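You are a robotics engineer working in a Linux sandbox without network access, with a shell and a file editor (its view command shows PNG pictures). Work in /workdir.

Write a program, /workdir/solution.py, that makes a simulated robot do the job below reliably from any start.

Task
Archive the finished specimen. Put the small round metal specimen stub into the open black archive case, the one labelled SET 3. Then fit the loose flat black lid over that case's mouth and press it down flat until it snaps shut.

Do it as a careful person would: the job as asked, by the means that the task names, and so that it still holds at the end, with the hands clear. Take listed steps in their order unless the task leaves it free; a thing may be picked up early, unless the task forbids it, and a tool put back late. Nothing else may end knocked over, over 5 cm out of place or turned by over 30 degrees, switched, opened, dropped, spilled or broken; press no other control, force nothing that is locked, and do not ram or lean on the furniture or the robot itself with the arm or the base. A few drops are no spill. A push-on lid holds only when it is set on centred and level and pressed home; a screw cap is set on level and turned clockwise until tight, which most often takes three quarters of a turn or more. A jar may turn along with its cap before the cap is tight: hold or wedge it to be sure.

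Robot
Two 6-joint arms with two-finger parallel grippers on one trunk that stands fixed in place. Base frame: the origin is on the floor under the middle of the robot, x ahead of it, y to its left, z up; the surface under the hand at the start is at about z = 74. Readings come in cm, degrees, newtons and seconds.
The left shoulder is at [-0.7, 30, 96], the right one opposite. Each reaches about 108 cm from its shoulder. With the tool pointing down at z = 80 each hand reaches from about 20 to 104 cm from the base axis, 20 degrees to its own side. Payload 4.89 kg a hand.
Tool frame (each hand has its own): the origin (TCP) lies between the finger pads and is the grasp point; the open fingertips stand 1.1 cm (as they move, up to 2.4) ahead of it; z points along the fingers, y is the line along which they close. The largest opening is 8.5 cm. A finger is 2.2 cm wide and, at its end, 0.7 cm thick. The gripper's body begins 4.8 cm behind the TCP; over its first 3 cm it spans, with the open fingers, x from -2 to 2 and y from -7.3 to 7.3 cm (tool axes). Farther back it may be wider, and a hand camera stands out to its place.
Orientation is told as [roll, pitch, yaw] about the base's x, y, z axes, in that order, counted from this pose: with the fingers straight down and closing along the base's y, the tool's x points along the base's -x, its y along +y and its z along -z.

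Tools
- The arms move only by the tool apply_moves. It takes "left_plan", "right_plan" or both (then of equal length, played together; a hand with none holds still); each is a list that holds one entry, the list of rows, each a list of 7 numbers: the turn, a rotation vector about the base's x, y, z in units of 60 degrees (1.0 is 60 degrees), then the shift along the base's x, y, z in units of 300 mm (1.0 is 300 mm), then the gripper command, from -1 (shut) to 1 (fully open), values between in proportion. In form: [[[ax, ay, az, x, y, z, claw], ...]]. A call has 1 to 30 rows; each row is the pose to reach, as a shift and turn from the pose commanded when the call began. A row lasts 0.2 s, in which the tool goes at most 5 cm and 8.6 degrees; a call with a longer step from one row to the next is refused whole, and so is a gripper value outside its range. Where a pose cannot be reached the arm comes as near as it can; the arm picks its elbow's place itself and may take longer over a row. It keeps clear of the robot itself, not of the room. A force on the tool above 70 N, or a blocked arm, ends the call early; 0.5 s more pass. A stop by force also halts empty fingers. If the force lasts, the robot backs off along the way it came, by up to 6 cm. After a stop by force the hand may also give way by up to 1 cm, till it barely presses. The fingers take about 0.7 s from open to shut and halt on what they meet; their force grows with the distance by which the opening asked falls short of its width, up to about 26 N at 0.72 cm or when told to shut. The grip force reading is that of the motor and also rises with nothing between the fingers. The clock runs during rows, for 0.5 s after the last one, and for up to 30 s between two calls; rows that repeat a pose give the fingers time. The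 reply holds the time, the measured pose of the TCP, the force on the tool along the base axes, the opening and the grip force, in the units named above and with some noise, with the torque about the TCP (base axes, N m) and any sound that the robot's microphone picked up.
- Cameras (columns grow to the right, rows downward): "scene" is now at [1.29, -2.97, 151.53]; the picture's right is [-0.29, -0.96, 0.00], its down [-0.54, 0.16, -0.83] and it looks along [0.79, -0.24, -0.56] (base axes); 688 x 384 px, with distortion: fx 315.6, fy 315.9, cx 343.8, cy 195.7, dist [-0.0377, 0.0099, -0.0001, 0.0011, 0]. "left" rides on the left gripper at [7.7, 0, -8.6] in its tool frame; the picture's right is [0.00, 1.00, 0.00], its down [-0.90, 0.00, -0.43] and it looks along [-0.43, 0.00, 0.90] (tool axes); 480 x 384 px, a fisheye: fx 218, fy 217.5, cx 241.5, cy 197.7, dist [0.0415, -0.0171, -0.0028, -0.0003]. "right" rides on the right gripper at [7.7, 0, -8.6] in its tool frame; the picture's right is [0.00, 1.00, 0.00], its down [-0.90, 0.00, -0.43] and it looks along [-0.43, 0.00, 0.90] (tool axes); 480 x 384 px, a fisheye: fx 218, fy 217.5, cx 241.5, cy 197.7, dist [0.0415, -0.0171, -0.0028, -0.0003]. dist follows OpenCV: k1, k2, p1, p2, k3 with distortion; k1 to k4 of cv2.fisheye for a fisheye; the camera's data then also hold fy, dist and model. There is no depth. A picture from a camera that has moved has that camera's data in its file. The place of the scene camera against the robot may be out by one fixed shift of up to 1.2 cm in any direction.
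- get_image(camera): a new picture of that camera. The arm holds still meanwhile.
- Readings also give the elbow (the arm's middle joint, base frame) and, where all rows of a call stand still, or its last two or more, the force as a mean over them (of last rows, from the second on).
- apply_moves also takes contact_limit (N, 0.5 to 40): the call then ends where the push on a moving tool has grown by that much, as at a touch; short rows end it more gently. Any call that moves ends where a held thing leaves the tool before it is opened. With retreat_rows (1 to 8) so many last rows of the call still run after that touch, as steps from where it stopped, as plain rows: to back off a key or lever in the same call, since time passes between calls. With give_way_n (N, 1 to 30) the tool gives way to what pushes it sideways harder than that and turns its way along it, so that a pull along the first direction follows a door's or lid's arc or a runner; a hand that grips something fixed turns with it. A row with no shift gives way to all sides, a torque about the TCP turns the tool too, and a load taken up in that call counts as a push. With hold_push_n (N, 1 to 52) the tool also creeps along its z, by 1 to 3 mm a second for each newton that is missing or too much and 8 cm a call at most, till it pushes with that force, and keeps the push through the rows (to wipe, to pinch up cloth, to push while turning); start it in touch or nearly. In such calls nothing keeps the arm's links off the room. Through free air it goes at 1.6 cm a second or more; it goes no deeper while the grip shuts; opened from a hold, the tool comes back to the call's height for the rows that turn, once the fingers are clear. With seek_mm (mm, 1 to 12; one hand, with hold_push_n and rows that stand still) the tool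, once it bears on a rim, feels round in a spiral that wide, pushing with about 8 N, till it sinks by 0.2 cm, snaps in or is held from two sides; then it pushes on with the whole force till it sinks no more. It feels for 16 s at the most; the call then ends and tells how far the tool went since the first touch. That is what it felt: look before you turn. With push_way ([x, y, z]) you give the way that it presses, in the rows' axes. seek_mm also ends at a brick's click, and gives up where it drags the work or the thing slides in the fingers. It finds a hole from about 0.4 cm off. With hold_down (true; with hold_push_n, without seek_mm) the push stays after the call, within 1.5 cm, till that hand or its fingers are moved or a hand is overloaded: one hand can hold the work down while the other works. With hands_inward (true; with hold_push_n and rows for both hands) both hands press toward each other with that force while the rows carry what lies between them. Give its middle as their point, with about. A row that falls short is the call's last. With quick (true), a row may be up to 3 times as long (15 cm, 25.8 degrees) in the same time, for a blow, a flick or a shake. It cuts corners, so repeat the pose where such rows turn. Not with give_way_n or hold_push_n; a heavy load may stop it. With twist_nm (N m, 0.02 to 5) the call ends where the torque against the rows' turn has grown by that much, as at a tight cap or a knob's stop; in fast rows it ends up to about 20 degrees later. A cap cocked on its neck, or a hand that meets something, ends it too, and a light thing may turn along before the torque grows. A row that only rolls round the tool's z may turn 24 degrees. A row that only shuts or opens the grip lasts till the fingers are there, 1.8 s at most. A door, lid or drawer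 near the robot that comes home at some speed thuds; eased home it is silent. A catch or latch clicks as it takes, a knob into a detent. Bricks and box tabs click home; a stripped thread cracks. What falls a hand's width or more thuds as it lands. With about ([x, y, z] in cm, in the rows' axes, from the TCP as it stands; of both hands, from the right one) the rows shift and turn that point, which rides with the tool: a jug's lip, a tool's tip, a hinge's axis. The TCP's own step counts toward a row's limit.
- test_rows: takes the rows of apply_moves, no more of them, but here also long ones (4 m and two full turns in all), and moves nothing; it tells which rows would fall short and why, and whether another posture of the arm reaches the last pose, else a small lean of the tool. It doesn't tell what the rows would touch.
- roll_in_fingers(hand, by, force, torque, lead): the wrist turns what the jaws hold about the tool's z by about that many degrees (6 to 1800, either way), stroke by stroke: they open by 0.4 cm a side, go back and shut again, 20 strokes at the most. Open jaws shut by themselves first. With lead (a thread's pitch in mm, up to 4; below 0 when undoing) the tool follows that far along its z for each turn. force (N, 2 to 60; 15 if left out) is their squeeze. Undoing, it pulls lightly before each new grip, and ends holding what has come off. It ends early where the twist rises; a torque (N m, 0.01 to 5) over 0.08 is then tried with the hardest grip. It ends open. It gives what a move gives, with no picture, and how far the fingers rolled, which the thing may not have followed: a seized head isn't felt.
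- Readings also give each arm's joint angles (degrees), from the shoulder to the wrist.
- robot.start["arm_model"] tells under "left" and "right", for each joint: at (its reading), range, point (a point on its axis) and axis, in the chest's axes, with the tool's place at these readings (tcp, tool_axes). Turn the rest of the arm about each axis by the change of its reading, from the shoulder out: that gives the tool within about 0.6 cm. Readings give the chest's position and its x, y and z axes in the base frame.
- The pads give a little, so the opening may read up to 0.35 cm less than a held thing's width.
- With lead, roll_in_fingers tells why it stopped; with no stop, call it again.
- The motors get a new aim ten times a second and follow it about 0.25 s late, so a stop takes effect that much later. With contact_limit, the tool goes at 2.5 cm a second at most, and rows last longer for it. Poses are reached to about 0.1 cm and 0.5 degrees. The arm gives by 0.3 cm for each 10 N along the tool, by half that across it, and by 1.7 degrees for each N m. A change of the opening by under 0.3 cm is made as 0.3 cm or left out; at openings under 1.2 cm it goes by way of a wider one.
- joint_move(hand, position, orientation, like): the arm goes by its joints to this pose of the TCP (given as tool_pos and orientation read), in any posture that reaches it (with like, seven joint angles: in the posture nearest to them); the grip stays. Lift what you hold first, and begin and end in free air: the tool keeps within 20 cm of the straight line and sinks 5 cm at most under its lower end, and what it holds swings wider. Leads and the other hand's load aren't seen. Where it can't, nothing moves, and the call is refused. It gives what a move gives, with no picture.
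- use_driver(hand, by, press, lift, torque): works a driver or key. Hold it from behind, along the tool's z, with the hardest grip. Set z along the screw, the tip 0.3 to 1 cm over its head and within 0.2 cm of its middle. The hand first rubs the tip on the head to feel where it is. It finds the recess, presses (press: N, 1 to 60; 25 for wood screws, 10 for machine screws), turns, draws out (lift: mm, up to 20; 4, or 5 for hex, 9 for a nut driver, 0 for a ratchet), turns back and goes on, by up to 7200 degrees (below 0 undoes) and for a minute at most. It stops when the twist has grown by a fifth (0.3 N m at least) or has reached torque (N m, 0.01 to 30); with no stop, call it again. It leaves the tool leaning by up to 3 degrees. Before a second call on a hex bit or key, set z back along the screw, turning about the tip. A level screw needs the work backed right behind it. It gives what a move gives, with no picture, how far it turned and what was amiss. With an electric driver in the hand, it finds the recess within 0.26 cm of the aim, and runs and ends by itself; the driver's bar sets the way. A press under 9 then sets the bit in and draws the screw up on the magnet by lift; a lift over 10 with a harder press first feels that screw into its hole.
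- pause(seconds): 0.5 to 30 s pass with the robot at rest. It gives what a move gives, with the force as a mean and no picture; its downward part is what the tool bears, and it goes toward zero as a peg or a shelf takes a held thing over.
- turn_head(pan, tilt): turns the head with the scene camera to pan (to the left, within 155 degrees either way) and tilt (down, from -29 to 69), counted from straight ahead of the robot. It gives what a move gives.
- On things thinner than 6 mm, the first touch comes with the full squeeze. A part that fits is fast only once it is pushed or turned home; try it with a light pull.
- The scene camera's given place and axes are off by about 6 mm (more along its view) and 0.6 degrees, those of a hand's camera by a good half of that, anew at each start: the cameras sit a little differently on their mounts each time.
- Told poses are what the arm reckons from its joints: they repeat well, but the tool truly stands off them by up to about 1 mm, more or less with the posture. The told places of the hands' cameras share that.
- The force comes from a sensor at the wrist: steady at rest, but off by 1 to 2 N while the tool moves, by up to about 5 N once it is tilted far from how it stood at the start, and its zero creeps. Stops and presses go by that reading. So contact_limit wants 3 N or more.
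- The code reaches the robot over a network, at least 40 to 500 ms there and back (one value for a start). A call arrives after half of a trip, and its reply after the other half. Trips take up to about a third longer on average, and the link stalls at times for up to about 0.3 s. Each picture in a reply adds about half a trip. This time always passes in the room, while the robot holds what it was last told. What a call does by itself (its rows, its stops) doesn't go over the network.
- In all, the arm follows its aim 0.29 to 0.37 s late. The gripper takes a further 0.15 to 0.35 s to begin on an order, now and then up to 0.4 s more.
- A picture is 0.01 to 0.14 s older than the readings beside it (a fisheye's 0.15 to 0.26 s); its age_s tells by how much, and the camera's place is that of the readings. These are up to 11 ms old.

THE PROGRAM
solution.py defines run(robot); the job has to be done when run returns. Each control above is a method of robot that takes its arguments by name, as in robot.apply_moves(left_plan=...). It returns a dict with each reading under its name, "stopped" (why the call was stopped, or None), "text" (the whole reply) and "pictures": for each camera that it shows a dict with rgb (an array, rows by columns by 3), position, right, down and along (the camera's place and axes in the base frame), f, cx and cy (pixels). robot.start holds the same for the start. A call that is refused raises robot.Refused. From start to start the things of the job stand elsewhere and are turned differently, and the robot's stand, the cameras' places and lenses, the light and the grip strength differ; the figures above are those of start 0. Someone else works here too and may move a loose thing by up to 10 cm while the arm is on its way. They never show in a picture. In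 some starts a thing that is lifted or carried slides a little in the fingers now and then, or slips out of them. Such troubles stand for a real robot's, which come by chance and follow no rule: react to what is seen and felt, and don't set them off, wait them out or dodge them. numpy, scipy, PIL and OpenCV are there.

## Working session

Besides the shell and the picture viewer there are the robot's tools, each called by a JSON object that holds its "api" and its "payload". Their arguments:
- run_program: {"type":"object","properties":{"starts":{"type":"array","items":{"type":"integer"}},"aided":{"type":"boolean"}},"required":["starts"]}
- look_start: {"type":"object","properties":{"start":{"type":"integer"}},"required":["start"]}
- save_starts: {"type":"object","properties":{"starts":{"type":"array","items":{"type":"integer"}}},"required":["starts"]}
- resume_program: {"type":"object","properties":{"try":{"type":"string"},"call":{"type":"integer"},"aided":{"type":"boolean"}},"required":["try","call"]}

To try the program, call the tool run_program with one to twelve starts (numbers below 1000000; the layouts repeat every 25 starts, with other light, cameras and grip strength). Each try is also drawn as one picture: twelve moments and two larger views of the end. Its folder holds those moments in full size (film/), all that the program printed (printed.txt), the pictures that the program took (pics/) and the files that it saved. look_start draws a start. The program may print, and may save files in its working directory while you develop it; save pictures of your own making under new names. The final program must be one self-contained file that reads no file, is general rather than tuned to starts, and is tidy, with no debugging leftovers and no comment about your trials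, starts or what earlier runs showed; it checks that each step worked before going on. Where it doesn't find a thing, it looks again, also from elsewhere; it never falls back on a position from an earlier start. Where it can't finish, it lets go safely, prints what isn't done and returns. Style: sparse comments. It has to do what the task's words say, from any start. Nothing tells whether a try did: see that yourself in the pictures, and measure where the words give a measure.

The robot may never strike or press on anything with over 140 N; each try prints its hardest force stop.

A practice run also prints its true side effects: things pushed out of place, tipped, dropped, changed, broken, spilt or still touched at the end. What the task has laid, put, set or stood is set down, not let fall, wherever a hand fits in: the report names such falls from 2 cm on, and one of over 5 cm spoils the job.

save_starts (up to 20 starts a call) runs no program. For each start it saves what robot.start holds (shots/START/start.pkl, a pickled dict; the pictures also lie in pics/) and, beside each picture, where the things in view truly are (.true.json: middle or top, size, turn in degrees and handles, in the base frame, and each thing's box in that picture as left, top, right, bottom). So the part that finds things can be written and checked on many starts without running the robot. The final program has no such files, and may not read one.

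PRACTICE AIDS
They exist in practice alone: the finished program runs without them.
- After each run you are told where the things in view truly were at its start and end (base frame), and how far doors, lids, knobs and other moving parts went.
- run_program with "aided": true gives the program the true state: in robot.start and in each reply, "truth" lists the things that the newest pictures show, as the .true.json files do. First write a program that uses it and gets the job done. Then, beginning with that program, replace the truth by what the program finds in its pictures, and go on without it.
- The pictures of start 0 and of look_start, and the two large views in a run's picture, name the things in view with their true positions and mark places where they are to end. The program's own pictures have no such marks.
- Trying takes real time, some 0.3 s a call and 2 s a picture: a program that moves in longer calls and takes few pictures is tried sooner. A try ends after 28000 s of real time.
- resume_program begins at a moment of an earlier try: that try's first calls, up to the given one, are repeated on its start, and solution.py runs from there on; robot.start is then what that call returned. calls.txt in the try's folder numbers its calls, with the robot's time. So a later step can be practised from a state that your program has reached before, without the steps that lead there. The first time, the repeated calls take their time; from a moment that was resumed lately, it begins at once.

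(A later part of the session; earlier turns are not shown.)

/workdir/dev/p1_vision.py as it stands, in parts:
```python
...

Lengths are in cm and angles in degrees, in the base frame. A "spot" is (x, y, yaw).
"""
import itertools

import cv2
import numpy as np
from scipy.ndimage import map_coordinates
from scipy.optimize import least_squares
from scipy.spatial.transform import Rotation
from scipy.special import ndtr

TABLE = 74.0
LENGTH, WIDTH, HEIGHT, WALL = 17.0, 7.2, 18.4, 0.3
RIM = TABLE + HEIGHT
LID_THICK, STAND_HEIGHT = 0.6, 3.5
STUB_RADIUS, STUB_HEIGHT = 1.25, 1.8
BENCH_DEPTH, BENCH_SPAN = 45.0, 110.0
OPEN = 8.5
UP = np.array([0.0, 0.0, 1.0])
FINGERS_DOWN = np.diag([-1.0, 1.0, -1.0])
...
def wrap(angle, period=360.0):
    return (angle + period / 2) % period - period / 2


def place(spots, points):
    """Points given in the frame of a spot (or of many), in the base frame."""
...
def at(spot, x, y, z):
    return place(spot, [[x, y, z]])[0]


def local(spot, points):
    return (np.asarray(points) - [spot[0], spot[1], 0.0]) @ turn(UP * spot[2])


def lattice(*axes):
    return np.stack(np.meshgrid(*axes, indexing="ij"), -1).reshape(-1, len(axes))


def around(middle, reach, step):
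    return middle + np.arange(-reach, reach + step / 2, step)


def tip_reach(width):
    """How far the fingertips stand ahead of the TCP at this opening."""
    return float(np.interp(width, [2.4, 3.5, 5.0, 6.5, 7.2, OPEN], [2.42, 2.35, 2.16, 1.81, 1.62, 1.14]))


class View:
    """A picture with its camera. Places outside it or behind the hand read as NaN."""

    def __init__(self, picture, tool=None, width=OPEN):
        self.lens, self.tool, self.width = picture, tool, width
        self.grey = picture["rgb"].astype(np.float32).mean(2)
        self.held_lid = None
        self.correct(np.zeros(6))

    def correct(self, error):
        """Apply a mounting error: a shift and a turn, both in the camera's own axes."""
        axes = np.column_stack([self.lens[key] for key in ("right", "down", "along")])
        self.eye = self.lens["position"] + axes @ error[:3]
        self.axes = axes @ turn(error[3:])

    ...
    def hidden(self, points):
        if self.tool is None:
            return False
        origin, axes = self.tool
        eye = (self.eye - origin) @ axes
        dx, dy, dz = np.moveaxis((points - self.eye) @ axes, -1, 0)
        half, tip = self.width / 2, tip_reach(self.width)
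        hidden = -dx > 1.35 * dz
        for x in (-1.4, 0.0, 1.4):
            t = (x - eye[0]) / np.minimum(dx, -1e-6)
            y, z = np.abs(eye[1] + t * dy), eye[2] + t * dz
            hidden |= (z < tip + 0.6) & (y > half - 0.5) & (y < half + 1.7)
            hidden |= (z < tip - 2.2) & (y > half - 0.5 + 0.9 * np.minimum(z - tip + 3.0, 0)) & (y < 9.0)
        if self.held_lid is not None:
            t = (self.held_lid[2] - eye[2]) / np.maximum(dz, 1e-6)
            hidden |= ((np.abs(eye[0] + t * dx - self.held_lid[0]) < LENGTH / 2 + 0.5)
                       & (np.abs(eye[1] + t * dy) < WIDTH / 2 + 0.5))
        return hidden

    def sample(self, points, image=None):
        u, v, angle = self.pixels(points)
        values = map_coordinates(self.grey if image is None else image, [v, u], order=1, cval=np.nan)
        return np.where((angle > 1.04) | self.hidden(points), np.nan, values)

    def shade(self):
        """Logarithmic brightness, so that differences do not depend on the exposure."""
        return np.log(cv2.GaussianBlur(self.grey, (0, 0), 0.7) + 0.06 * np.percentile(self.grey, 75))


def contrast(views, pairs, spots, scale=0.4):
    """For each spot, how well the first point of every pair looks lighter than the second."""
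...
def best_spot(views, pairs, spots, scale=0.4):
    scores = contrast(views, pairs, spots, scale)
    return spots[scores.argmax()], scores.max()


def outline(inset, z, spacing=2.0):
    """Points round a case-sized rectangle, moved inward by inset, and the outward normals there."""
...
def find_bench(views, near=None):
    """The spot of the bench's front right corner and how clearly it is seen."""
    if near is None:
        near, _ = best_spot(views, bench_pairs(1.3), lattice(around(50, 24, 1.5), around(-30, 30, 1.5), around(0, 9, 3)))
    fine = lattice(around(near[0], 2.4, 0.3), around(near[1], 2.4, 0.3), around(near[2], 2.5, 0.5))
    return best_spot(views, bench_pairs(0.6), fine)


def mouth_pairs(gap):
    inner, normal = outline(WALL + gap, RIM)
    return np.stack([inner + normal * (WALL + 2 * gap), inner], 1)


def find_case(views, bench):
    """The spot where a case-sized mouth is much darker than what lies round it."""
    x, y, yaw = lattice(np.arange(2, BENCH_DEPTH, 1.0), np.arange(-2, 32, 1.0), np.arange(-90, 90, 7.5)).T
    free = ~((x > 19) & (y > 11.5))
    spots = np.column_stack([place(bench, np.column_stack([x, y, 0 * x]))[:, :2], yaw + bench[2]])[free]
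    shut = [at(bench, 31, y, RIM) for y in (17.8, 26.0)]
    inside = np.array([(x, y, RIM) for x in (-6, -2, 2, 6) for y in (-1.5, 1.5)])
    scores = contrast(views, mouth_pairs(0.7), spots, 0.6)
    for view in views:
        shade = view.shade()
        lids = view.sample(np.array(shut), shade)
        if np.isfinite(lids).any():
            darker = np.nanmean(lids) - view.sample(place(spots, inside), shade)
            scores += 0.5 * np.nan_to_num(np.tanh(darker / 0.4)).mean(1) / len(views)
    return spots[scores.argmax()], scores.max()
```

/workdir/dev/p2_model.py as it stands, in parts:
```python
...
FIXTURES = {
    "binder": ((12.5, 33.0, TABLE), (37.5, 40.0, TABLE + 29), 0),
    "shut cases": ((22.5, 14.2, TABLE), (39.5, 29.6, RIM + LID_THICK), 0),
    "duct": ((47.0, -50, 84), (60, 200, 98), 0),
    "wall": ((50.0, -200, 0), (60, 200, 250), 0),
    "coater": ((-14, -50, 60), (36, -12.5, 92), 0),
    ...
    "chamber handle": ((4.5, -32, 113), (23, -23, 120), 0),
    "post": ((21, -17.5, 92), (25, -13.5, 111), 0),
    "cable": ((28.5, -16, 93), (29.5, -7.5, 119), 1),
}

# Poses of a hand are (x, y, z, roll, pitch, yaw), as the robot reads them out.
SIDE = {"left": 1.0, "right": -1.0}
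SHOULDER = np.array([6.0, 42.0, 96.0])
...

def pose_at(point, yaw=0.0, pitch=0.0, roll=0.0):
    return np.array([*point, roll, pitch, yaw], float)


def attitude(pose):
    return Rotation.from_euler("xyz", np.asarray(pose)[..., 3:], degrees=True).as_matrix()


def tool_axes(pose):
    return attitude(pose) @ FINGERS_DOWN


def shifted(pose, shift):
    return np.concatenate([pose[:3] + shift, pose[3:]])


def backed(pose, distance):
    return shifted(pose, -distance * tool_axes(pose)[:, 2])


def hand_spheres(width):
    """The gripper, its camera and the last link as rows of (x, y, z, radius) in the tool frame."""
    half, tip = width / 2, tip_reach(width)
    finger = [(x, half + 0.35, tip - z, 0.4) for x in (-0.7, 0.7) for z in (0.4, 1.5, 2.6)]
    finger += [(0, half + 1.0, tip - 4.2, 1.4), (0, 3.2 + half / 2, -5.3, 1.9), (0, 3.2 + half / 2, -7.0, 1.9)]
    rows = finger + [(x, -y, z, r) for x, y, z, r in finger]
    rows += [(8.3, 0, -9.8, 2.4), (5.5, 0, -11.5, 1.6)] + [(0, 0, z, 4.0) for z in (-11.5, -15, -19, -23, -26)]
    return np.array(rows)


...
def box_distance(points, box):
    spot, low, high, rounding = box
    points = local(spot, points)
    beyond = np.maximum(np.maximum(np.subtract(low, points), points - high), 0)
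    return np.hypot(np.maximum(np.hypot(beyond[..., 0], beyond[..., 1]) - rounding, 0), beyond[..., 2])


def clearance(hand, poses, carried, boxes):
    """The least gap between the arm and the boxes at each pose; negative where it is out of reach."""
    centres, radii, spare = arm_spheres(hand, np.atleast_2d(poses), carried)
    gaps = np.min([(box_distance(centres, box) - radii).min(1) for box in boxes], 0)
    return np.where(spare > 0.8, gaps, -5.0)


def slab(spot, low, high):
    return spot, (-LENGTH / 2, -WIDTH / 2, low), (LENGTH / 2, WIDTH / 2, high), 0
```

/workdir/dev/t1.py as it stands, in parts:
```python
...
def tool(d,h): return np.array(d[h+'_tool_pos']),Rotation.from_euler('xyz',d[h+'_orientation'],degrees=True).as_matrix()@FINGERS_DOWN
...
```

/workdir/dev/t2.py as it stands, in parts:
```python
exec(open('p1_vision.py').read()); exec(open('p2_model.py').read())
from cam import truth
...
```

```bash
cd /workdir/dev; python3 - <<'E'
s=open('p1_vision.py').read()
s=s[:s.index('def find_case')]
s=s.replace("import itertools\n\n","").replace("from scipy.special import ndtr\n","").replace("import map_coordinates","import gaussian_filter1d, map_coordinates")
s=s.replace('''class View:''','''def pose_at(point, yaw=0.0, pitch=0.0, roll=0.0):
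    return np.array([*point, roll, pitch, yaw], float)


def spot_of(pose):
    return pose[[0, 1, 5]]


def attitude(pose):
    return Rotation.from_euler("xyz", np.asarray(pose)[..., 3:], degrees=True).as_matrix()


def tool_axes(pose):
    return attitude(pose) @ FINGERS_DOWN


def shifted(pose, shift):
    return np.concatenate([pose[:3] + shift, pose[3:]])


def backed(pose, distance):
    return shifted(pose, -distance * tool_axes(pose)[:, 2])


class View:''')
s=s.replace('''A "spot" is (x, y, yaw).''','''A "spot" is (x, y, yaw) and
a "pose" is (x, y, z, roll, pitch, yaw), as the robot reads it out.''')
s=s.replace('''        self.held_lid = None
''','''        self.bright = np.percentile(self.grey, 75)
        self.lid_in_hand = False
''').replace("0.06 * np.percentile(self.grey, 75))","0.06 * self.bright)")
s=s.replace('''        origin, axes = self.tool
        eye = (self.eye - origin) @ axes
''','''        axes = tool_axes(self.tool)
        eye = (self.eye - self.tool[:3]) @ axes
''')
s=s.replace('''        if self.held_lid is not None:
            t = (self.held_lid[2] - eye[2]) / np.maximum(dz, 1e-6)
            hidden |= ((np.abs(eye[0] + t * dx - self.held_lid[0]) < LENGTH / 2 + 0.5)
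                       & (np.abs(eye[1] + t * dy) < WIDTH / 2 + 0.5))
''','''        if self.lid_in_hand:
            t = (tip - 0.5 - eye[2]) / np.maximum(dz, 1e-6)
            hidden |= (eye[0] + t * dx < LENGTH / 2 + 1.5) & (np.abs(eye[1] + t * dy) < WIDTH / 2 + 0.5)
''')
s=s.replace('''def mouth_pairs(gap):
    inner, normal = outline(WALL + gap, RIM)
    return np.stack([inner + normal * (WALL + 2 * gap), inner], 1)
''','''def border_pairs(z, inside, outside):
    inner, normal = outline(inside, z)
    return np.stack([inner + normal * (inside + outside), inner], 1)


def bench_spots(bench, xs, ys, yaws):
    grid = lattice(xs, ys, yaws)
    return np.column_stack([place(bench, grid)[:, :2], grid[:, 2] + bench[2]])


def off_shut_cases(bench, spots):
    x, y, _ = local(bench, spots).T
    return spots[(x < 19) | (y < 11.5) | (y > 43)]


def sharpen(views, pairs, spot):
    return best_spot(views, pairs, lattice(around(spot[0], 1.5, 0.25), around(spot[1], 1.5, 0.25), around(spot[2], 9, 1.5)))[0]
''')
s+='''def find_case(views, bench):
    """The spot of a case-sized mouth that is nearly black, and darker than what lies round it."""
    spots = off_shut_cases(bench, bench_spots(bench, np.arange(0, BENCH_DEPTH), np.arange(-2, 32), np.arange(-90, 90, 7.5)))
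    inside = place(spots, lattice([-6, -2, 2, 6], [-1.5, 1.5], [RIM]))
    scores = contrast(views, border_pairs(RIM, WALL + 0.7, 0.7), spots, 0.6)
    for view in views:
        darker = np.log(0.26 * view.bright) - view.sample(inside, view.shade())
        scores += 0.5 * np.nan_to_num(np.tanh(darker / 0.4)).mean(1) / len(views)
    return spots[scores.argmax()]


def trace(view, face, open_top):
    """Rays, in the camera's axes, to the edge of a lid's top face or the inner edge of a case's rim."""
    points, normals = outline(WALL * open_top, 0, 1.3)
    offsets, along = around(0, 0.64, 0.04), np.linspace(-0.55, 0.55, 9)
    strips = (points[:, None, None] + normals[:, None, None] * offsets[:, None, None]
              + np.cross(UP, normals)[:, None, None] * along[:, None])
    profiles = view.sample(face[:3] + strips @ attitude(face).T).mean(2)
    seen = np.isfinite(profiles).all(1)
    points, normals, profiles = points[seen], normals[seen], profiles[seen]
    if open_top and seen.any():
        # Capping at the rim's own brightness hides the stronger outer edge.
        profiles = np.minimum(profiles, np.median(profiles[:, np.searchsorted(offsets, WALL / 2)]))
    slope = gaussian_filter1d(profiles, 1.3, axis=1, order=1, mode="nearest")
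    slope = slope if open_top else np.abs(slope)
    peaks = slope.max(1, keepdims=True)
    weights = np.maximum(slope - 0.6 * peaks, 1e-9) * (np.abs(offsets - offsets[slope.argmax(1), None]) < 0.17)
    found = points + normals * (weights @ offsets / weights.sum(1))[:, None]
    rays = (face[:3] + found @ attitude(face).T - view.eye) @ view.axes
    clear = peaks[:, 0] > 0.006 * view.bright
    return rays[clear], points[clear], normals[clear], seen.sum()


def edge_errors(view, face, rays, points, normals):
    eye, rays = (view.eye - face[:3]) @ attitude(face), rays @ view.axes.T @ attitude(face)
    return ((eye - rays * eye[2] / rays[:, 2:] - points) * normals).sum(1)


def fit_face(views, face, leeway, open_top, calibrate=False):
    """Fit a rim or lid top to its edges. Gives its pose, or None, and the camera's error if asked for."""
    guess, leeway = face.copy(), np.maximum(leeway, 1e-4)
    scale = np.concatenate([leeway, [0.3] * 3 + [0.35] * 3 if calibrate else []])
    unknown = np.zeros(len(scale))

    def errors(unknown):
        values = unknown * scale
        for view in views if calibrate else []:
            view.correct(values[6:])
        return [edge_errors(view, guess + values[:6], *edges[:3]) for view, edges in zip(views, traces)]

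    for _ in range(4):
        traces = [trace(view, face, open_top) for view in views]
        unknown = least_squares(lambda u: np.concatenate(errors(u) + [0.02 * u]), unknown, loss="cauchy", f_scale=0.06).x
        face = guess + unknown[:6] * leeway
    good = np.abs(np.concatenate(errors(unknown))) < 0.13
    sides = np.abs(np.concatenate([edges[2] for edges in traces])[good]).sum(0)
    sound = good.sum() >= 0.6 * sum(edges[3] for edges in traces) and sides[0] >= 3 and sides[1] >= 8
    return (face if sound else None), (unknown * scale)[6:]


def measure_case(view, bench):
    spot = sharpen([view], border_pairs(RIM, WALL + 0.2, -WALL / 2), find_case([view], bench))
    return fit_face([view], pose_at((*spot[:2], RIM), spot[2]), (1, 1, 0, 0, 0, 5), True)[0]


def find_lid(views, spots, heights):
    """The pose of the best lid-sized dark top among these spots and heights, and its score."""
    found = [(*best_spot(views, border_pairs(z, 0.8, 0.8), spots, 0.6), z) for z in heights]
    spot, score, z = max(found, key=lambda item: item[1])
    return pose_at((*spot[:2], z), spot[2]), score


def ring_pairs(z):
    """The stub's top bears a black ring, darker than everything just outside it."""
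    ways = [(np.cos(a), np.sin(a)) for a in np.radians(np.arange(0, 360, 22.5))]
    return [((1.45 * x, 1.45 * y, z), (0.92 * x, 0.92 * y, z)) for x, y in ways]


def stub_near(view, point, reach):
    """The middle of the upright stub within reach of a point, and its score."""
    pairs = ring_pairs(point[2] + STUB_HEIGHT / 2)
    spot, score = best_spot([view], pairs, lattice(around(point[0], reach, 0.2), around(point[1], reach, 0.2), [0]))
    spots = lattice(around(spot[0], 0.4, 0.05), around(spot[1], 0.4, 0.05), [0])
    scores = contrast([view], pairs, spots, 1.5)
    weights = np.maximum(scores - 0.9 * scores.max(), 1e-9)
    return np.array([*(weights @ spots[:, :2] / weights.sum()), point[2]]), score
'''
open('p1_vision.py','w').write(s)
s=open('p2_model.py').read()
a=s.index('def pose_at'); b=s.index('def hand_spheres')
s=s[:a]+s[b:]
s=s.replace("# Poses of a hand are (x, y, z, roll, pitch, yaw), as the robot reads them out.\n","")
s=s.replace('''    "post": ((21, -17.5, 92), (25, -13.5, 111), 0),
    "cable": ((28.5, -16, 93), (29.5, -7.5, 119), 1),
''','''    "post": ((21, -18, 92), (25.5, -14, 110.3), 0),
    "cable": ((27.3, -14, 93), (29, -6.2, 113), 0.5),
    "cable arch": ((28, -25, 113), (29, -9, 117.5), 0.5),
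''')
s=s.replace("(0, 3.2 + half / 2, -5.3, 1.9), (0, 3.2 + half / 2, -7.0, 1.9)]","(0, 4.5 + 0.21 * half, -5.3, 1.9), (0, 4.5 + 0.21 * half, -7.0, 1.9)]")
s+='''

def between(start, end, count):
    return start + np.linspace(0, 1, count + 1)[1:, None] * (end - start)


def stride(start, end):
    return np.linalg.norm(end[:3] - start[:3]) + 0.15 * np.abs(end[3:] - start[3:]).sum()


def route(hand, start, goal, carried, boxes, bench):
    """Corner poses of a short way to the goal that keeps clear of the boxes, or None."""
    level = max(start[2], goal[2])
    ways = [[goal]]
    for z in [level] + [z for z in (82, 90, 99, 104, 110, 116, 122) if z > level]:
        up, down = shifted(start, UP * (z - start[2])), shifted(goal, UP * (z - goal[2]))
        ways += [[up, down, goal], [up, np.concatenate([down[:3], up[3:]]), down, goal]]
    for point in place(bench, lattice(np.arange(3, 40, 6), np.arange(4, 72, 6), [level])):
        ways += [[np.concatenate([point, angles]), goal] for angles in (start[3:], goal[3:])]
    lengths = [sum(map(stride, [start] + way, way)) + 2 * len(way) for way in ways]
    ends = clearance(hand, np.array([start, goal]), carried, boxes)
    best, lowest = None, np.inf
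    for i in np.argsort(lengths):
        if lengths[i] >= lowest:
            break
        legs = [between(a, b, int(stride(a, b)) + 1) for a, b in zip([start] + ways[i], ways[i])]
        gaps = clearance(hand, np.concatenate(legs), carried, boxes)
        cost = lengths[i] + (np.maximum(3.0 - gaps, 0) ** 2).sum()
        if gaps.min() > min(1.0, ends.min() - 0.2) and cost < lowest:
            best, lowest = ways[i], cost
    return best
'''
open('p2_model.py','w').write(s)
E
cat > p3_job.py <<'E'


STUB_OPENING = 5.2
STUB_LEVEL = TABLE + STUB_HEIGHT / 2
LID_LEVELS = (TABLE + STAND_HEIGHT + LID_THICK, TABLE + LID_THICK)
LID_BITE = 0.48
GRIP_WIDTHS = {"stub": (1.5, 2.9), "lid": (6.75, 7.5)}
PARKING = {"left": (12, 72, 114), "right": (12, 6, 116)}


class Mishap(Exception):
    """A step failed; the caller may look again and retry."""


class Arms:
    """Moves the hands round the known obstacles and takes their pictures."""

    def __init__(self, robot):
        self.robot, self.state = robot, robot.start
        self.opening = {hand: OPEN for hand in SIDE}
        self.load = {hand: None for hand in SIDE}
        self.mount = {hand: np.zeros(6) for hand in SIDE}
        self.bench = self.case = self.lid = None

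    def pose(self, hand):
        return np.array([*self.state[hand + "_tool_pos"], *self.state[hand + "_orientation"]])

    def width(self, hand):
        return self.state[hand + "_width"]

    def view(self, camera, picture):
        if camera == "scene":
            return View(picture)
        view = View(picture, self.pose(camera), self.width(camera))
        view.correct(self.mount[camera])
        return view

    def look(self, camera):
        return self.view(camera, self.robot.get_image(camera=camera)["pictures"][camera])

    def boxes(self, *without):
        boxes = {name: (self.bench, *box) for name, box in FIXTURES.items()}
        if self.case is not None:
            boxes["case"] = slab(spot_of(self.case), TABLE, RIM + LID_THICK)
        if self.lid is not None:
            boxes["lid"] = slab(spot_of(self.lid), TABLE, self.lid[2])
        return [box for name, box in boxes.items() if name not in without]

    def shape(self, hand):
        width = self.width(hand)
        load = {None: np.zeros((0, 4)), "stub": [(0, 0, tip_reach(width) - 0.4, 1.6)],
                "lid": lattice(np.linspace(-8.1, 8.1, 7), [-3.2, 3.2], [tip_reach(width)], [0.5])}
        return np.vstack([hand_spheres(width), load[self.load[hand]]])

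    def choose(self, hand, poses, costs=0.0, shape=None, without=(), need=0.8):
        """The pose with the best balance of clearance and cost, or None if none is clear."""
        poses = np.array(poses)
        gaps = clearance(hand, poses, self.shape(hand) if shape is None else shape, self.boxes(*without))
        merit = np.where(gaps > need, np.minimum(gaps, 3.0) - costs, -np.inf)
        return poses[merit.argmax()] if np.isfinite(merit.max()) else None

    def play(self, hand, poses, **options):
        start = self.pose(hand)
        turns = Rotation.from_matrix(attitude(poses) @ attitude(start).T).as_rotvec(degrees=True)
        claw = np.full(len(poses), 2 * self.opening[hand] / OPEN - 1)
        rows = np.column_stack([turns / 60, (poses[:, :3] - start[:3]) / 30, claw])
        self.state = self.robot.apply_moves(**{hand + "_plan": [rows.tolist()]}, **options)
        load = self.load[hand]
        if load and self.state["stopped"] and "contact_limit" not in options:
            self.state = self.robot.pause(seconds=1.0)
        if load and not GRIP_WIDTHS[load][0] < self.width(hand) < GRIP_WIDTHS[load][1]:
            self.load[hand] = None
            raise Mishap(f"the {load} slipped out of the {hand} hand")

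    def move(self, hand, goal):
        start = self.pose(hand)
        step = 3.0 if self.load[hand] else 4.4
        count = int(1.6 * max(np.linalg.norm(goal[:3] - start[:3]) / step, np.abs(goal[3:] - start[3:]).sum() / 7.5)) + 2
        ease = (1 - np.cos(np.linspace(0, np.pi, count + 1)[1:, None])) / 2
        for poses in np.array_split(start + ease * (goal - start), (count + 29) // 30):
            self.play(hand, poses)
            if stride(self.pose(hand), poses[-1]) > 0.8:
                raise Mishap(f"the {hand} arm did not get where it was sent")

    def travel(self, hand, goal):
        if goal is None:
            raise Mishap(f"no clear pose for the {hand} hand")
        way = route(hand, self.pose(hand), goal, self.shape(hand), self.boxes(), self.bench)
        if way is None:
            raise Mishap(f"no clear way for the {hand} hand")
        for corner in way:
            if stride(self.pose(hand), corner) > 0.3:
                self.move(hand, corner)

    def settle(self, hand, goal, tolerance=0.06):
        for _ in range(4):
            self.move(hand, goal)
            if np.linalg.norm(self.pose(hand)[:2] - goal[:2]) < tolerance:
                break

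    def feel(self, hand, goal, step=0.25):
        """Go slowly to the goal and tell whether a touch ended the move first."""
        start = self.pose(hand)
        self.play(hand, between(start, goal, min(30, int(stride(start, goal) / step) + 1)), contact_limit=3.5)
        return bool(self.state["stopped"])

    def fingers(self, hand, opening):
        self.opening[hand], self.load[hand] = opening, None
        self.play(hand, np.array([self.pose(hand)] * 2))

    def grasp(self, hand, thing):
        self.fingers(hand, 0.0)
        low, high = GRIP_WIDTHS[thing]
        if not low < self.width(hand) < high:
            raise Mishap(f"the {hand} hand missed the {thing}")
        self.load[hand] = thing

    def hover(self, hand, point, yaw=None):
        """Bring the hand to a viewpoint, or as near to it as the arm and the room allow."""
        offsets = lattice([0, -4, -8, -14], [0, -4, 4], [0, 3, 7])
        poses = [pose_at(point + offset, self.bench[2] if yaw is None else yaw) for offset in offsets]
        self.travel(hand, self.choose(hand, poses, 0.2 * np.abs(offsets).sum(1)))
        return self.look(hand)

    def park(self, hand):
        self.travel(hand, pose_at(at(self.bench, *PARKING[hand]), self.bench[2]))


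class Job(Arms):
    def survey(self):
        views = [self.view(camera, picture) for camera, picture in self.robot.start["pictures"].items()]
        self.bench, score = find_bench(views)
        if score < 0.15:
            raise Mishap("the bench was not found")
        for hand in SIDE:
            self.move(hand, shifted(self.pose(hand), UP * max(120 - self.pose(hand)[2], 0)))
        left = self.hover("left", at(self.bench, 26, 58, 113))
        right = [self.hover("right", at(self.bench, x, y, 116)) for x, y in ((12, 22), (22, 7))]
        self.bench, score = find_bench([left] + right, self.bench)
        spot = find_case(right + views[:1], self.bench)
        self.case = pose_at((*spot[:2], RIM), spot[2])
        self.lid, lid_score = find_lid(right, self.lid_spots(), LID_LEVELS)
        log("bench", self.bench, score, "case", self.case, "lid", self.lid, lid_score)
        self.calibrate(right[1])
        return left

    def lid_spots(self):
        return off_shut_cases(self.bench, bench_spots(self.bench, np.arange(0, BENCH_DEPTH), np.arange(0, 40), np.arange(-90, 90, 7.5)))

    def look_into_case(self):
        """Measure the case from straight above its mouth."""
        for height in (10, 10, 14, 7):
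            yaw = wrap(self.case[5], 180)
            view = self.hover("right", at((*self.case[:2], yaw), 3, 0, RIM + height), yaw)
            case = measure_case(view, self.bench)
            log("into", case)
            if case is None:
                spot = find_case([view, self.hover("right", at(self.bench, 20, 10, 116))], self.bench)
                self.case = pose_at((*spot[:2], RIM), spot[2])
                continue
            steady, self.case = np.linalg.norm(case[:2] - self.case[:2]) < 1.5, case
            if steady:
                return view
        raise Mishap("the open case was not found")

    def calibrate(self, far):
        """Find the right camera's mounting error from views of the rim with the wrist turned."""
        views = [self.look_into_case()]
        for side in (-90, 90):
            poses = [pose_at(at((*self.case[:2], self.case[5] + side), 5, 0, RIM + z), wrap(self.case[5] + side)) for z in (9, 13, 18)]
            pose = self.choose("right", poses, np.arange(3) * 0.3, need=2.0)
            if pose is not None and abs(pose[5]) < 135:
                self.travel("right", pose)
                views.append(self.look("right"))
        faces = [measure_case(view, self.bench) for view in views]
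        log("faces", *faces)
        case, error = fit_face(views + [far], self.case, (1, 1, 0, 0, 0, 5), True, calibrate=True)
        log("calibrated", case, error)
        if case is not None:
            self.case, self.mount["right"] = case, error

    def spot_stub(self, view):
        spots = bench_spots(self.bench, np.arange(1, BENCH_DEPTH, 0.4), np.arange(1, BENCH_SPAN, 0.4), [0])
        free = np.min([box_distance(np.column_stack([spots[:, :2], np.full(len(spots), STUB_LEVEL)]), box) for box in self.boxes()], 0)
        spot, score = best_spot([view], ring_pairs(TABLE + STUB_HEIGHT), spots[free > 1.0])
        log("spot stub", spot, score)
        return np.array([*spot[:2], STUB_LEVEL]) if score > 0.4 else None

    def stub_grasp(self, hand, stub):
        poses, costs = [], []
        for yaw, pitch in lattice(np.arange(-120, 121, 15), [0, -10, 10, -20, 20, -30] if hand == "left" else [0, -10, -20]):
            bite = (STUB_HEIGHT / 2 - 0.3 - 1.1 * abs(np.sin(np.radians(pitch)))) / np.cos(np.radians(pitch))
            poses.append(backed(pose_at(stub, yaw, pitch), tip_reach(2 * STUB_RADIUS) - bite))
            costs.append(0.03 * abs(pitch) + 0.003 * abs(yaw))
        return self.choose(hand, poses, np.array(costs), hand_spheres(STUB_OPENING), need=0.8 if hand == "left" else 1.5)

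    def pick_stub(self, hand, stub):
        self.fingers(hand, STUB_OPENING)
        for _ in range(4):
            grasp = self.stub_grasp(hand, stub)
            self.travel(hand, None if grasp is None else backed(grasp, 6))
            seen, score = stub_near(self.look(hand), stub, 11)
            log("stub near", seen, score)
            if score < 0.6:
                raise Mishap("the stub is not where it was seen")
            shift, stub = seen - stub, seen
            if np.linalg.norm(shift) < 0.8:
                break
        grasp = shifted(grasp, shift)
        self.move(hand, backed(grasp, 3.2))
        if self.feel(hand, grasp, 0.4):
            raise Mishap("a finger met something beside the stub")
        self.grasp(hand, "stub")
        self.move(hand, shifted(grasp, 2 * UP))
        return grasp[:3] - stub

    def relay_stub(self, offset):
        """Set the stub down in front of the binder, where the right hand reaches it."""
        held = self.pose("left")
        offset = attitude(held).T @ offset
        options = lattice([6.0], [42.0, 45.0, 39.0], [0, -30, -60, -90, 30])
        poses = [pose_at(at(self.bench, x, y, STUB_LEVEL), yaw, held[4]) for x, y, yaw in options]
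        poses = [shifted(pose, attitude(pose) @ offset) for pose in poses]
        goal = self.choose("left", poses, 0.003 * np.abs(options[:, 2] - held[5]) + 0.1 * np.abs(options[:, 1] - 42))
        self.travel("left", None if goal is None else shifted(goal, 2 * UP))
        if not self.feel("left", shifted(goal, -0.6 * UP), 0.15):
            raise Mishap("the stub did not touch the bench")
        self.fingers("left", 4.5)
        self.move("left", backed(self.pose("left"), 6))
        return goal[:3] - attitude(goal) @ offset

    def insertion(self):
        """The deepest clear pose in the case, with the fingers closing along its length."""
        options = lattice([-90, 90], [0, -5, 5], [0, -4, 4, -8, 8], [0, 1.5, 3])
        poses = [backed(pose_at((*self.case[:2], RIM - 1.4 + rise + 0.05 * (abs(pitch) + abs(roll))), wrap(self.case[5] + side), pitch, roll), -6)
                 for side, pitch, roll, rise in options]
        yaws = np.abs(np.array(poses)[:, 5])
        costs = 0.08 * np.abs(options[:, 1:3]).sum(1) + 0.6 * options[:, 3] + 0.002 * yaws + 9 * (yaws > 135)
        return self.choose("right", poses, costs, without=["case"], need=0.5)

    def insert_stub(self):
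        for _ in range(4):
            goal = self.insertion()
            self.travel("right", None if goal is None else backed(goal, RIM + 7.5 - goal[2]))
            case = measure_case(self.look("right"), self.bench)
            log("before insertion", case, goal)
            if case is None:
                self.look_into_case()
                continue
            steady, self.case = np.linalg.norm(case[:2] - self.case[:2]) < 0.5, case
            if steady:
                break
        else:
            raise Mishap("the case could not be measured from above")
        goal = self.insertion()
        above = backed(goal, RIM + 5 - goal[2])
        self.move("right", above)
        self.feel("right", goal, 0.5)
        if self.pose("right")[2] > RIM - 1:
            self.move("right", above)
            raise Mishap("the hand met the rim")
        self.fingers("right", 3.6)
        self.move("right", above)

    def store_stub(self, view):
        stub = self.spot_stub(view)
        if self.stub_grasp("right", stub) is None:
            self.park("right")
            stub = self.relay_stub(self.pick_stub("left", stub))
        self.park("left")
        self.pick_stub("right", stub)
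        self.insert_stub()
        self.look_into_case()

    def measure_lid(self, view, lid):
        spots = lattice(around(lid[0], 11, 1), around(lid[1], 11, 1), np.arange(-90, 90, 6))
        lid, _ = find_lid([view], off_shut_cases(self.bench, spots), LID_LEVELS)
        spot = sharpen([view], border_pairs(lid[2], 0.25, 0.25), spot_of(lid))
        return fit_face([view], pose_at((*spot[:2], lid[2]), spot[2]), (1, 1, 1, 0, 0, 5), False)[0]

    def pick_lid(self):
        self.fingers("right", OPEN)
        for _ in range(4):
            yaw = wrap(self.lid[5], 180)
            lid = self.measure_lid(self.hover("right", at((*self.lid[:2], yaw), 1.5, 0, self.lid[2] + 7), yaw), self.lid)
            log("lid", lid)
            if lid is None:
                raise Mishap("the lid is not where it was seen")
            steady, self.lid = np.linalg.norm(lid[:2] - self.lid[:2]) < 1.0, lid
            if steady:
                break
        top = min(LID_LEVELS, key=lambda z: abs(z - lid[2]))
        grasp = pose_at((*lid[:2], top - LID_BITE + tip_reach(WIDTH)), wrap(lid[5], 180))
        self.settle("right", shifted(grasp, 1.0 * UP), 0.15)
        if self.feel("right", grasp):
            raise Mishap("a finger met something beside the lid")
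        self.grasp("right", "lid")
        self.move("right", shifted(grasp, 3 * UP))

    def lid_in_hand(self, view):
        """Where the held lid's top face is, in the axes of the hand's pose."""
        hand = view.tool
        guess = shifted(hand, attitude(hand) @ (UP * (LID_BITE - tip_reach(WIDTH))))
        face, _ = fit_face([view], guess, (1, 0.3, 0.3, 0.5, 3, 1), False)
        if face is None:
            return None
        angles = Rotation.from_matrix(attitude(hand).T @ attitude(face)).as_euler("xyz", degrees=True)
        return np.concatenate([(face[:3] - hand[:3]) @ attitude(hand), angles])

    def fit_lid(self):
        log("in hand", self.lid_in_hand(self.look("right")))
        yaw = wrap(self.case[5], 180)
        options = lattice([1, -3], [10, -10, 12, -12], [6, 9, 13])
        poses = [pose_at(at((*self.case[:2], yaw), x, y, RIM + z), yaw) for x, y, z in options]
        self.travel("right", self.choose("right", poses, 0.02 * np.arange(len(poses))))
        view = self.look("right")
        held = self.lid_in_hand(view)
        view.lid_in_hand = True
        case = measure_case(view, self.bench)
        log("side", case, "in hand", held)
        if case is not None:
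            self.case = case
        goal = pose_at((*self.case[:2], RIM + LID_THICK), wrap(self.case[5], 180) - held[5])
        goal = shifted(goal, -attitude(goal) @ held[:3])
        self.travel("right", shifted(goal, 3.5 * UP))
        log("in hand", self.lid_in_hand(self.look("right")))
        self.settle("right", shifted(goal, 0.8 * UP))
        self.feel("right", shifted(goal, -0.5 * UP), 0.1)
        log("seat", self.pose("right") - goal)
        for force in (25, 38):
            self.play("right", np.array([self.pose("right")] * 6), hold_push_n=force)
            if "snap" in self.state["text"]:
                print("snapped")
                break
        self.fingers("right", WIDTH + 0.4)
        self.move("right", shifted(self.pose("right"), 6 * UP))


def run(robot):
    job = Job(robot)
    job.store_stub(job.survey())
    job.pick_lid()
    job.fit_lid()
    job.park("right")
E
cat > spy.py <<'E'


import pickle as _pickle, time as _time, traceback as _tb
np.set_printoptions(precision=2, suppress=True, linewidth=200)
_LOG = []
def log(*a):
    _LOG.append(' '.join(str(np.round(x, 2)) if isinstance(x, (float, np.floating, np.ndarray)) else str(x) for x in a))
class _Spy:
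    def __init__(s, r): s._r = r; s.start = r.start; s.Refused = r.Refused; s.rec = [('start', {}, r.start)]; s.n = 0
    def __getattr__(s, name):
        def f(**kw):
            g = getattr(s._r, name)(**kw); s.n += 1
            s.rec.append((name, kw, g))
            if name == 'get_image': _LOG.append(f'   #{s.n} image {kw["camera"]}')
            else:
                h = 'left' if 'left_plan' in kw else 'right'
                _LOG.append(f'   #{s.n} t{g["time_s"]} {name if name != "apply_moves" else ""} {h[0]} {g[h+"_tool_pos"]} {g[h+"_orientation"]} w{g[h+"_width"]} g{g[h+"_gripper_force"]} F{g[h+"_contact_force"]} {[k for k in kw if "plan" not in k] or ""} {(g["stopped"] or "")[:110]} {g.get("heard") or ""}')
            return g
        return f
_run = run
def run(robot):
    s = _Spy(robot)
    try:
        _run(s)
    except Exception:
        _LOG.append(_tb.format_exc()); raise
    finally:
        open('log.txt', 'w').write('\n'.join(_LOG) + '\n'); _pickle.dump(s.rec, open('rec.pkl', 'wb'))
E
cat > mk.sh <<'E'
cd /workdir/dev; cat p1_vision.py p2_model.py p3_job.py spy.py > ../solution.py; python3 -m py_compile ../solution.py
E
sh mk.sh
```

```text
(no output)
```

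{"api": "run_program", "payload": {"starts": [0]}}

```text
start 0: the program crashed; ended at 46 s after 20 calls; force stops 1, the hardest at 70 N; side effects: none; picture: runs/013_start0/film.png
truly, at the start (base frame, cm): specimen stub middle [84.7, 21.2, 74.9], turned 99.0 degrees; slide archive case middle [75.0, -17.4, 83.2], turned -90.0 degrees; sputter coater lid middle [62.8, -54.5, 115.4], turned to -0.0 degrees (shut 0.0, open 88.0); sputter coater power switch middle [44.3, -45.0, 88.5], turned to -0.0 degrees (shut 0.0, open 36.0); slide archive case lid middle [75.0, -9.2, 92.7], turned -90.0 degrees; slide archive case lid middle [75.0, -1.0, 92.7], turned -90.0 degrees
truly, at the end (base frame, cm): specimen stub middle [84.7, 21.2, 74.9], turned 99.0 degrees; slide archive case middle [75.0, -17.4, 83.2], turned -90.0 degrees; ring binder middle [69.0, 9.5, 88.5], turned -90.0 degrees; slide archive case middle [75.0, -1.0, 83.2], turned -90.0 degrees; slide archive case lid middle [75.0, -1.0, 92.7], turned -90.0 degrees; printed sheet middle [59.0, 37.0, 74.0], its own corners [[49.7, 22.0, 74.1], [71.2, 24.2, 74.0], [68.3, 52.0, 74.0], [46.8, 49.7, 74.0]], 100% lying open; slide archive case middle [75.0, -9.2, 83.2], turned -90.0 degrees; slide archive case lid middle [75.0, -9.2, 92.7], turned -90.0 degrees; sputter coater lid middle [62.8, -54.5, 115.4], turned to -0.0 degrees (shut 0.0, open 88.0); plastic tower top drawer middle [65.7, 26.0, 49.6], slid to 0.0 (shut 0.0, open 26.0); sputter coater power switch middle [44.3, -45.0, 88.5], turned to -0.0 degrees (shut 0.0, open 36.0); slide archive case lid middle [54.0, -5.0, 77.8], turned -90.0 degrees; filament box middle [54.0, -5.0, 75.7], turned 0.0 degrees; long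 carton middle [58.5, 26.0, 50.5], turned -90.0 degrees
truly, parts that move: sputter coater lid turns from 0 (shut) to 88 (open) degrees: -0 at the start, -0 to -0 on the way, -0 at the end; sputter coater power switch turns from 0 (shut) to 36 (open) degrees: -0 at the start, -0 to -0 on the way, -0 at the end; plastic tower top drawer slides from 0 (shut) to 260 (open) mm: 0 at the start, 0 to 0 on the way, 0 at the end
Traceback (most recent call last):
  File "solution.py", line 762, in run
    _run(s)
    ~~~~^^^
  File "solution.py", line 735, in run
    job.store_stub(job.survey())
    ~~~~~~~~~~~~~~^^^^^^^^^^^^^^
  File "solution.py", line 663, in store_stub
    stub = self.relay_stub(self.pick_stub("left", stub))
                           ~~~~~~~~~~~~~~^^^^^^^^^^^^^^
  File "solution.py", line 604, in pick_stub
    self.move(hand, backed(grasp, 3.2))
    ~~~~~~~~~^^^^^^^^^^^^^^^^^^^^^^^^^^
  File "solution.py", line 477, in move
    raise Mishap(f"the {hand} arm did not get where it was sent")
<run_path>.Mishap: the left arm did not get where it was sent
```

```bash
cd /workdir; ls runs; cat runs/013_start0/log.txt; cat runs/013_start0/calls.txt | tail -30; wc dev/*.py
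```

```text
002_start1
004_start4
005_start4
006_start4
007_start4
008_start4
009_start4
012_start4
013_start0
   #1 t2.1  l [37.78, 8.88, 124.39] [0.0, -0.1, 0.0] w8.52 g0.1 F[0.2, 0.0, 0.3]   
   #2 t3.3  r [50.9, -23.45, 121.91] [0.1, 0.0, 0.0] w8.52 g0.1 F[-0.1, 0.0, -0.3]   
   #3 t7.3  l [69.79, 30.67, 113.0] [-0.2, 0.3, 0.4] w8.52 g0.1 F[-0.7, 0.7, 0.3]   
   #4 image left
   #5 t10.2  r [56.14, -5.44, 116.02] [-0.1, 0.1, 0.5] w8.52 g0.1 F[0.0, -0.1, -0.2]   
   #6 image right
   #7 t12.9  r [66.22, -20.45, 115.96] [0.0, 0.1, 0.5] w8.52 g0.1 F[-0.6, -0.3, 0.4]   
   #8 image right
bench [ 44.  -27.3   0. ] 0.45 case [ 75.  -17.3  92.4   0.    0.    0. ] lid [54.  -5.3 78.1  0.   0.   0. ] 0.69
   #9 t16.9  r [78.04, -17.28, 102.38] [0.2, -0.3, 0.0] w8.52 g0.0 F[-0.3, -0.6, -0.2]   
   #10 image right
into [ 74.85 -17.48  92.4   -0.    -0.    -0.06]
   #11 t22.4  r [74.85, -22.5, 101.44] [0.0, 0.3, -89.9] w8.52 g0.1 F[-0.2, 0.1, 0.1]   
   #12 image right
   #13 t27.5  r [74.79, -17.44, 101.45] [-0.2, -0.1, 0.0] w8.52 g0.1 F[-1.0, -1.1, 0.0]   
   #14 t32.3  r [74.88, -12.49, 101.35] [0.1, 0.1, 89.9] w8.52 g0.0 F[-0.7, -0.2, 0.0]   
   #15 image right
faces [ 74.85 -17.48  92.4   -0.    -0.    -0.06] [ 75.   -17.11  92.4   -0.    -0.     0.22] [ 74.91 -17.64  92.4    0.    -0.     0.22]
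calibrated [ 74.95 -17.39  92.4   -0.    -0.     0.06] [ 0.07  0.22  0.4   0.17 -0.05  0.08]
spot stub [84.6 20.9  0. ] 0.73
   #16 t38.4  r [55.99, -21.32, 116.03] [0.1, -0.1, 0.0] w8.52 g0.0 F[-0.5, 0.0, -0.6]   
   #17 t40.2  l [69.78, 30.65, 113.01] [-0.1, 0.2, 0.4] w5.24 g0.0 F[0.2, 0.4, 0.0]   
   #18 t43.8  l [84.51, 20.81, 82.93] [-0.1, -2.0, 0.0] w5.24 g0.0 F[-9.2, 2.5, 4.5]   
   #19 image left
stub near [84.6  21.03 74.9 ] 1.0
   #20 t45.5  l [84.54, 20.92, 81.16] [0.3, -1.8, 0.1] w5.24 g0.1 F[-4.3, 2.4, -1.9]  stopped in row 3 (left hand): the force on the tool passed its limit at 70 N (the readings are from after the  
Traceback (most recent call last):
  File "solution.py", line 762, in run
    _run(s)
    ~~~~^^^
  File "solution.py", line 735, in run
    job.store_stub(job.survey())
    ~~~~~~~~~~~~~~^^^^^^^^^^^^^^
  File "solution.py", line 663, in store_stub
    stub = self.relay_stub(self.pick_stub("left", stub))
                           ~~~~~~~~~~~~~~^^^^^^^^^^^^^^
  File "solution.py", line 604, in pick_stub
    self.move(hand, backed(grasp, 3.2))
    ~~~~~~~~~^^^^^^^^^^^^^^^^^^^^^^^^^^
  File "solution.py", line 477, in move
    raise Mishap(f"the {hand} arm did not get where it was sent")
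<run_path>.Mishap: the left arm did not get where it was sent

1 2.1 s apply_moves
2 3.3 s apply_moves
3 7.3 s apply_moves
4 7.5 s get_image
5 10.2 s apply_moves
6 10.4 s get_image
7 12.9 s apply_moves
8 13.0 s get_image
9 16.9 s apply_moves
10 17.1 s get_image
11 22.4 s apply_moves
12 22.6 s get_image
13 27.5 s apply_moves
14 32.3 s apply_moves
15 32.4 s get_image
16 38.4 s apply_moves
17 40.2 s apply_moves
18 43.8 s apply_moves
19 44.0 s get_image
20 45.5 s apply_moves
   50   168  2687 dev/cam.py
   30    88   935 dev/e1.py
   45   160  1683 dev/e2.py
   15    53   584 dev/e3.py
   23    89  1435 dev/e4.py
   21    65  1405 dev/e5.py
   12    35   495 dev/e6.py
   30   190  1770 dev/lib0.py
  294  1766 12824 dev/p1_vision.py
  100   769  5171 dev/p2_model.py
  344  1785 16493 dev/p3_job.py
   25    75  1650 dev/room.py
   14    33   960 dev/room2.py
   28   147  1302 dev/spy.py
   12    36   711 dev/t1.py
   16    62  1378 dev/t2.py
 1059  5521 51483 total
```

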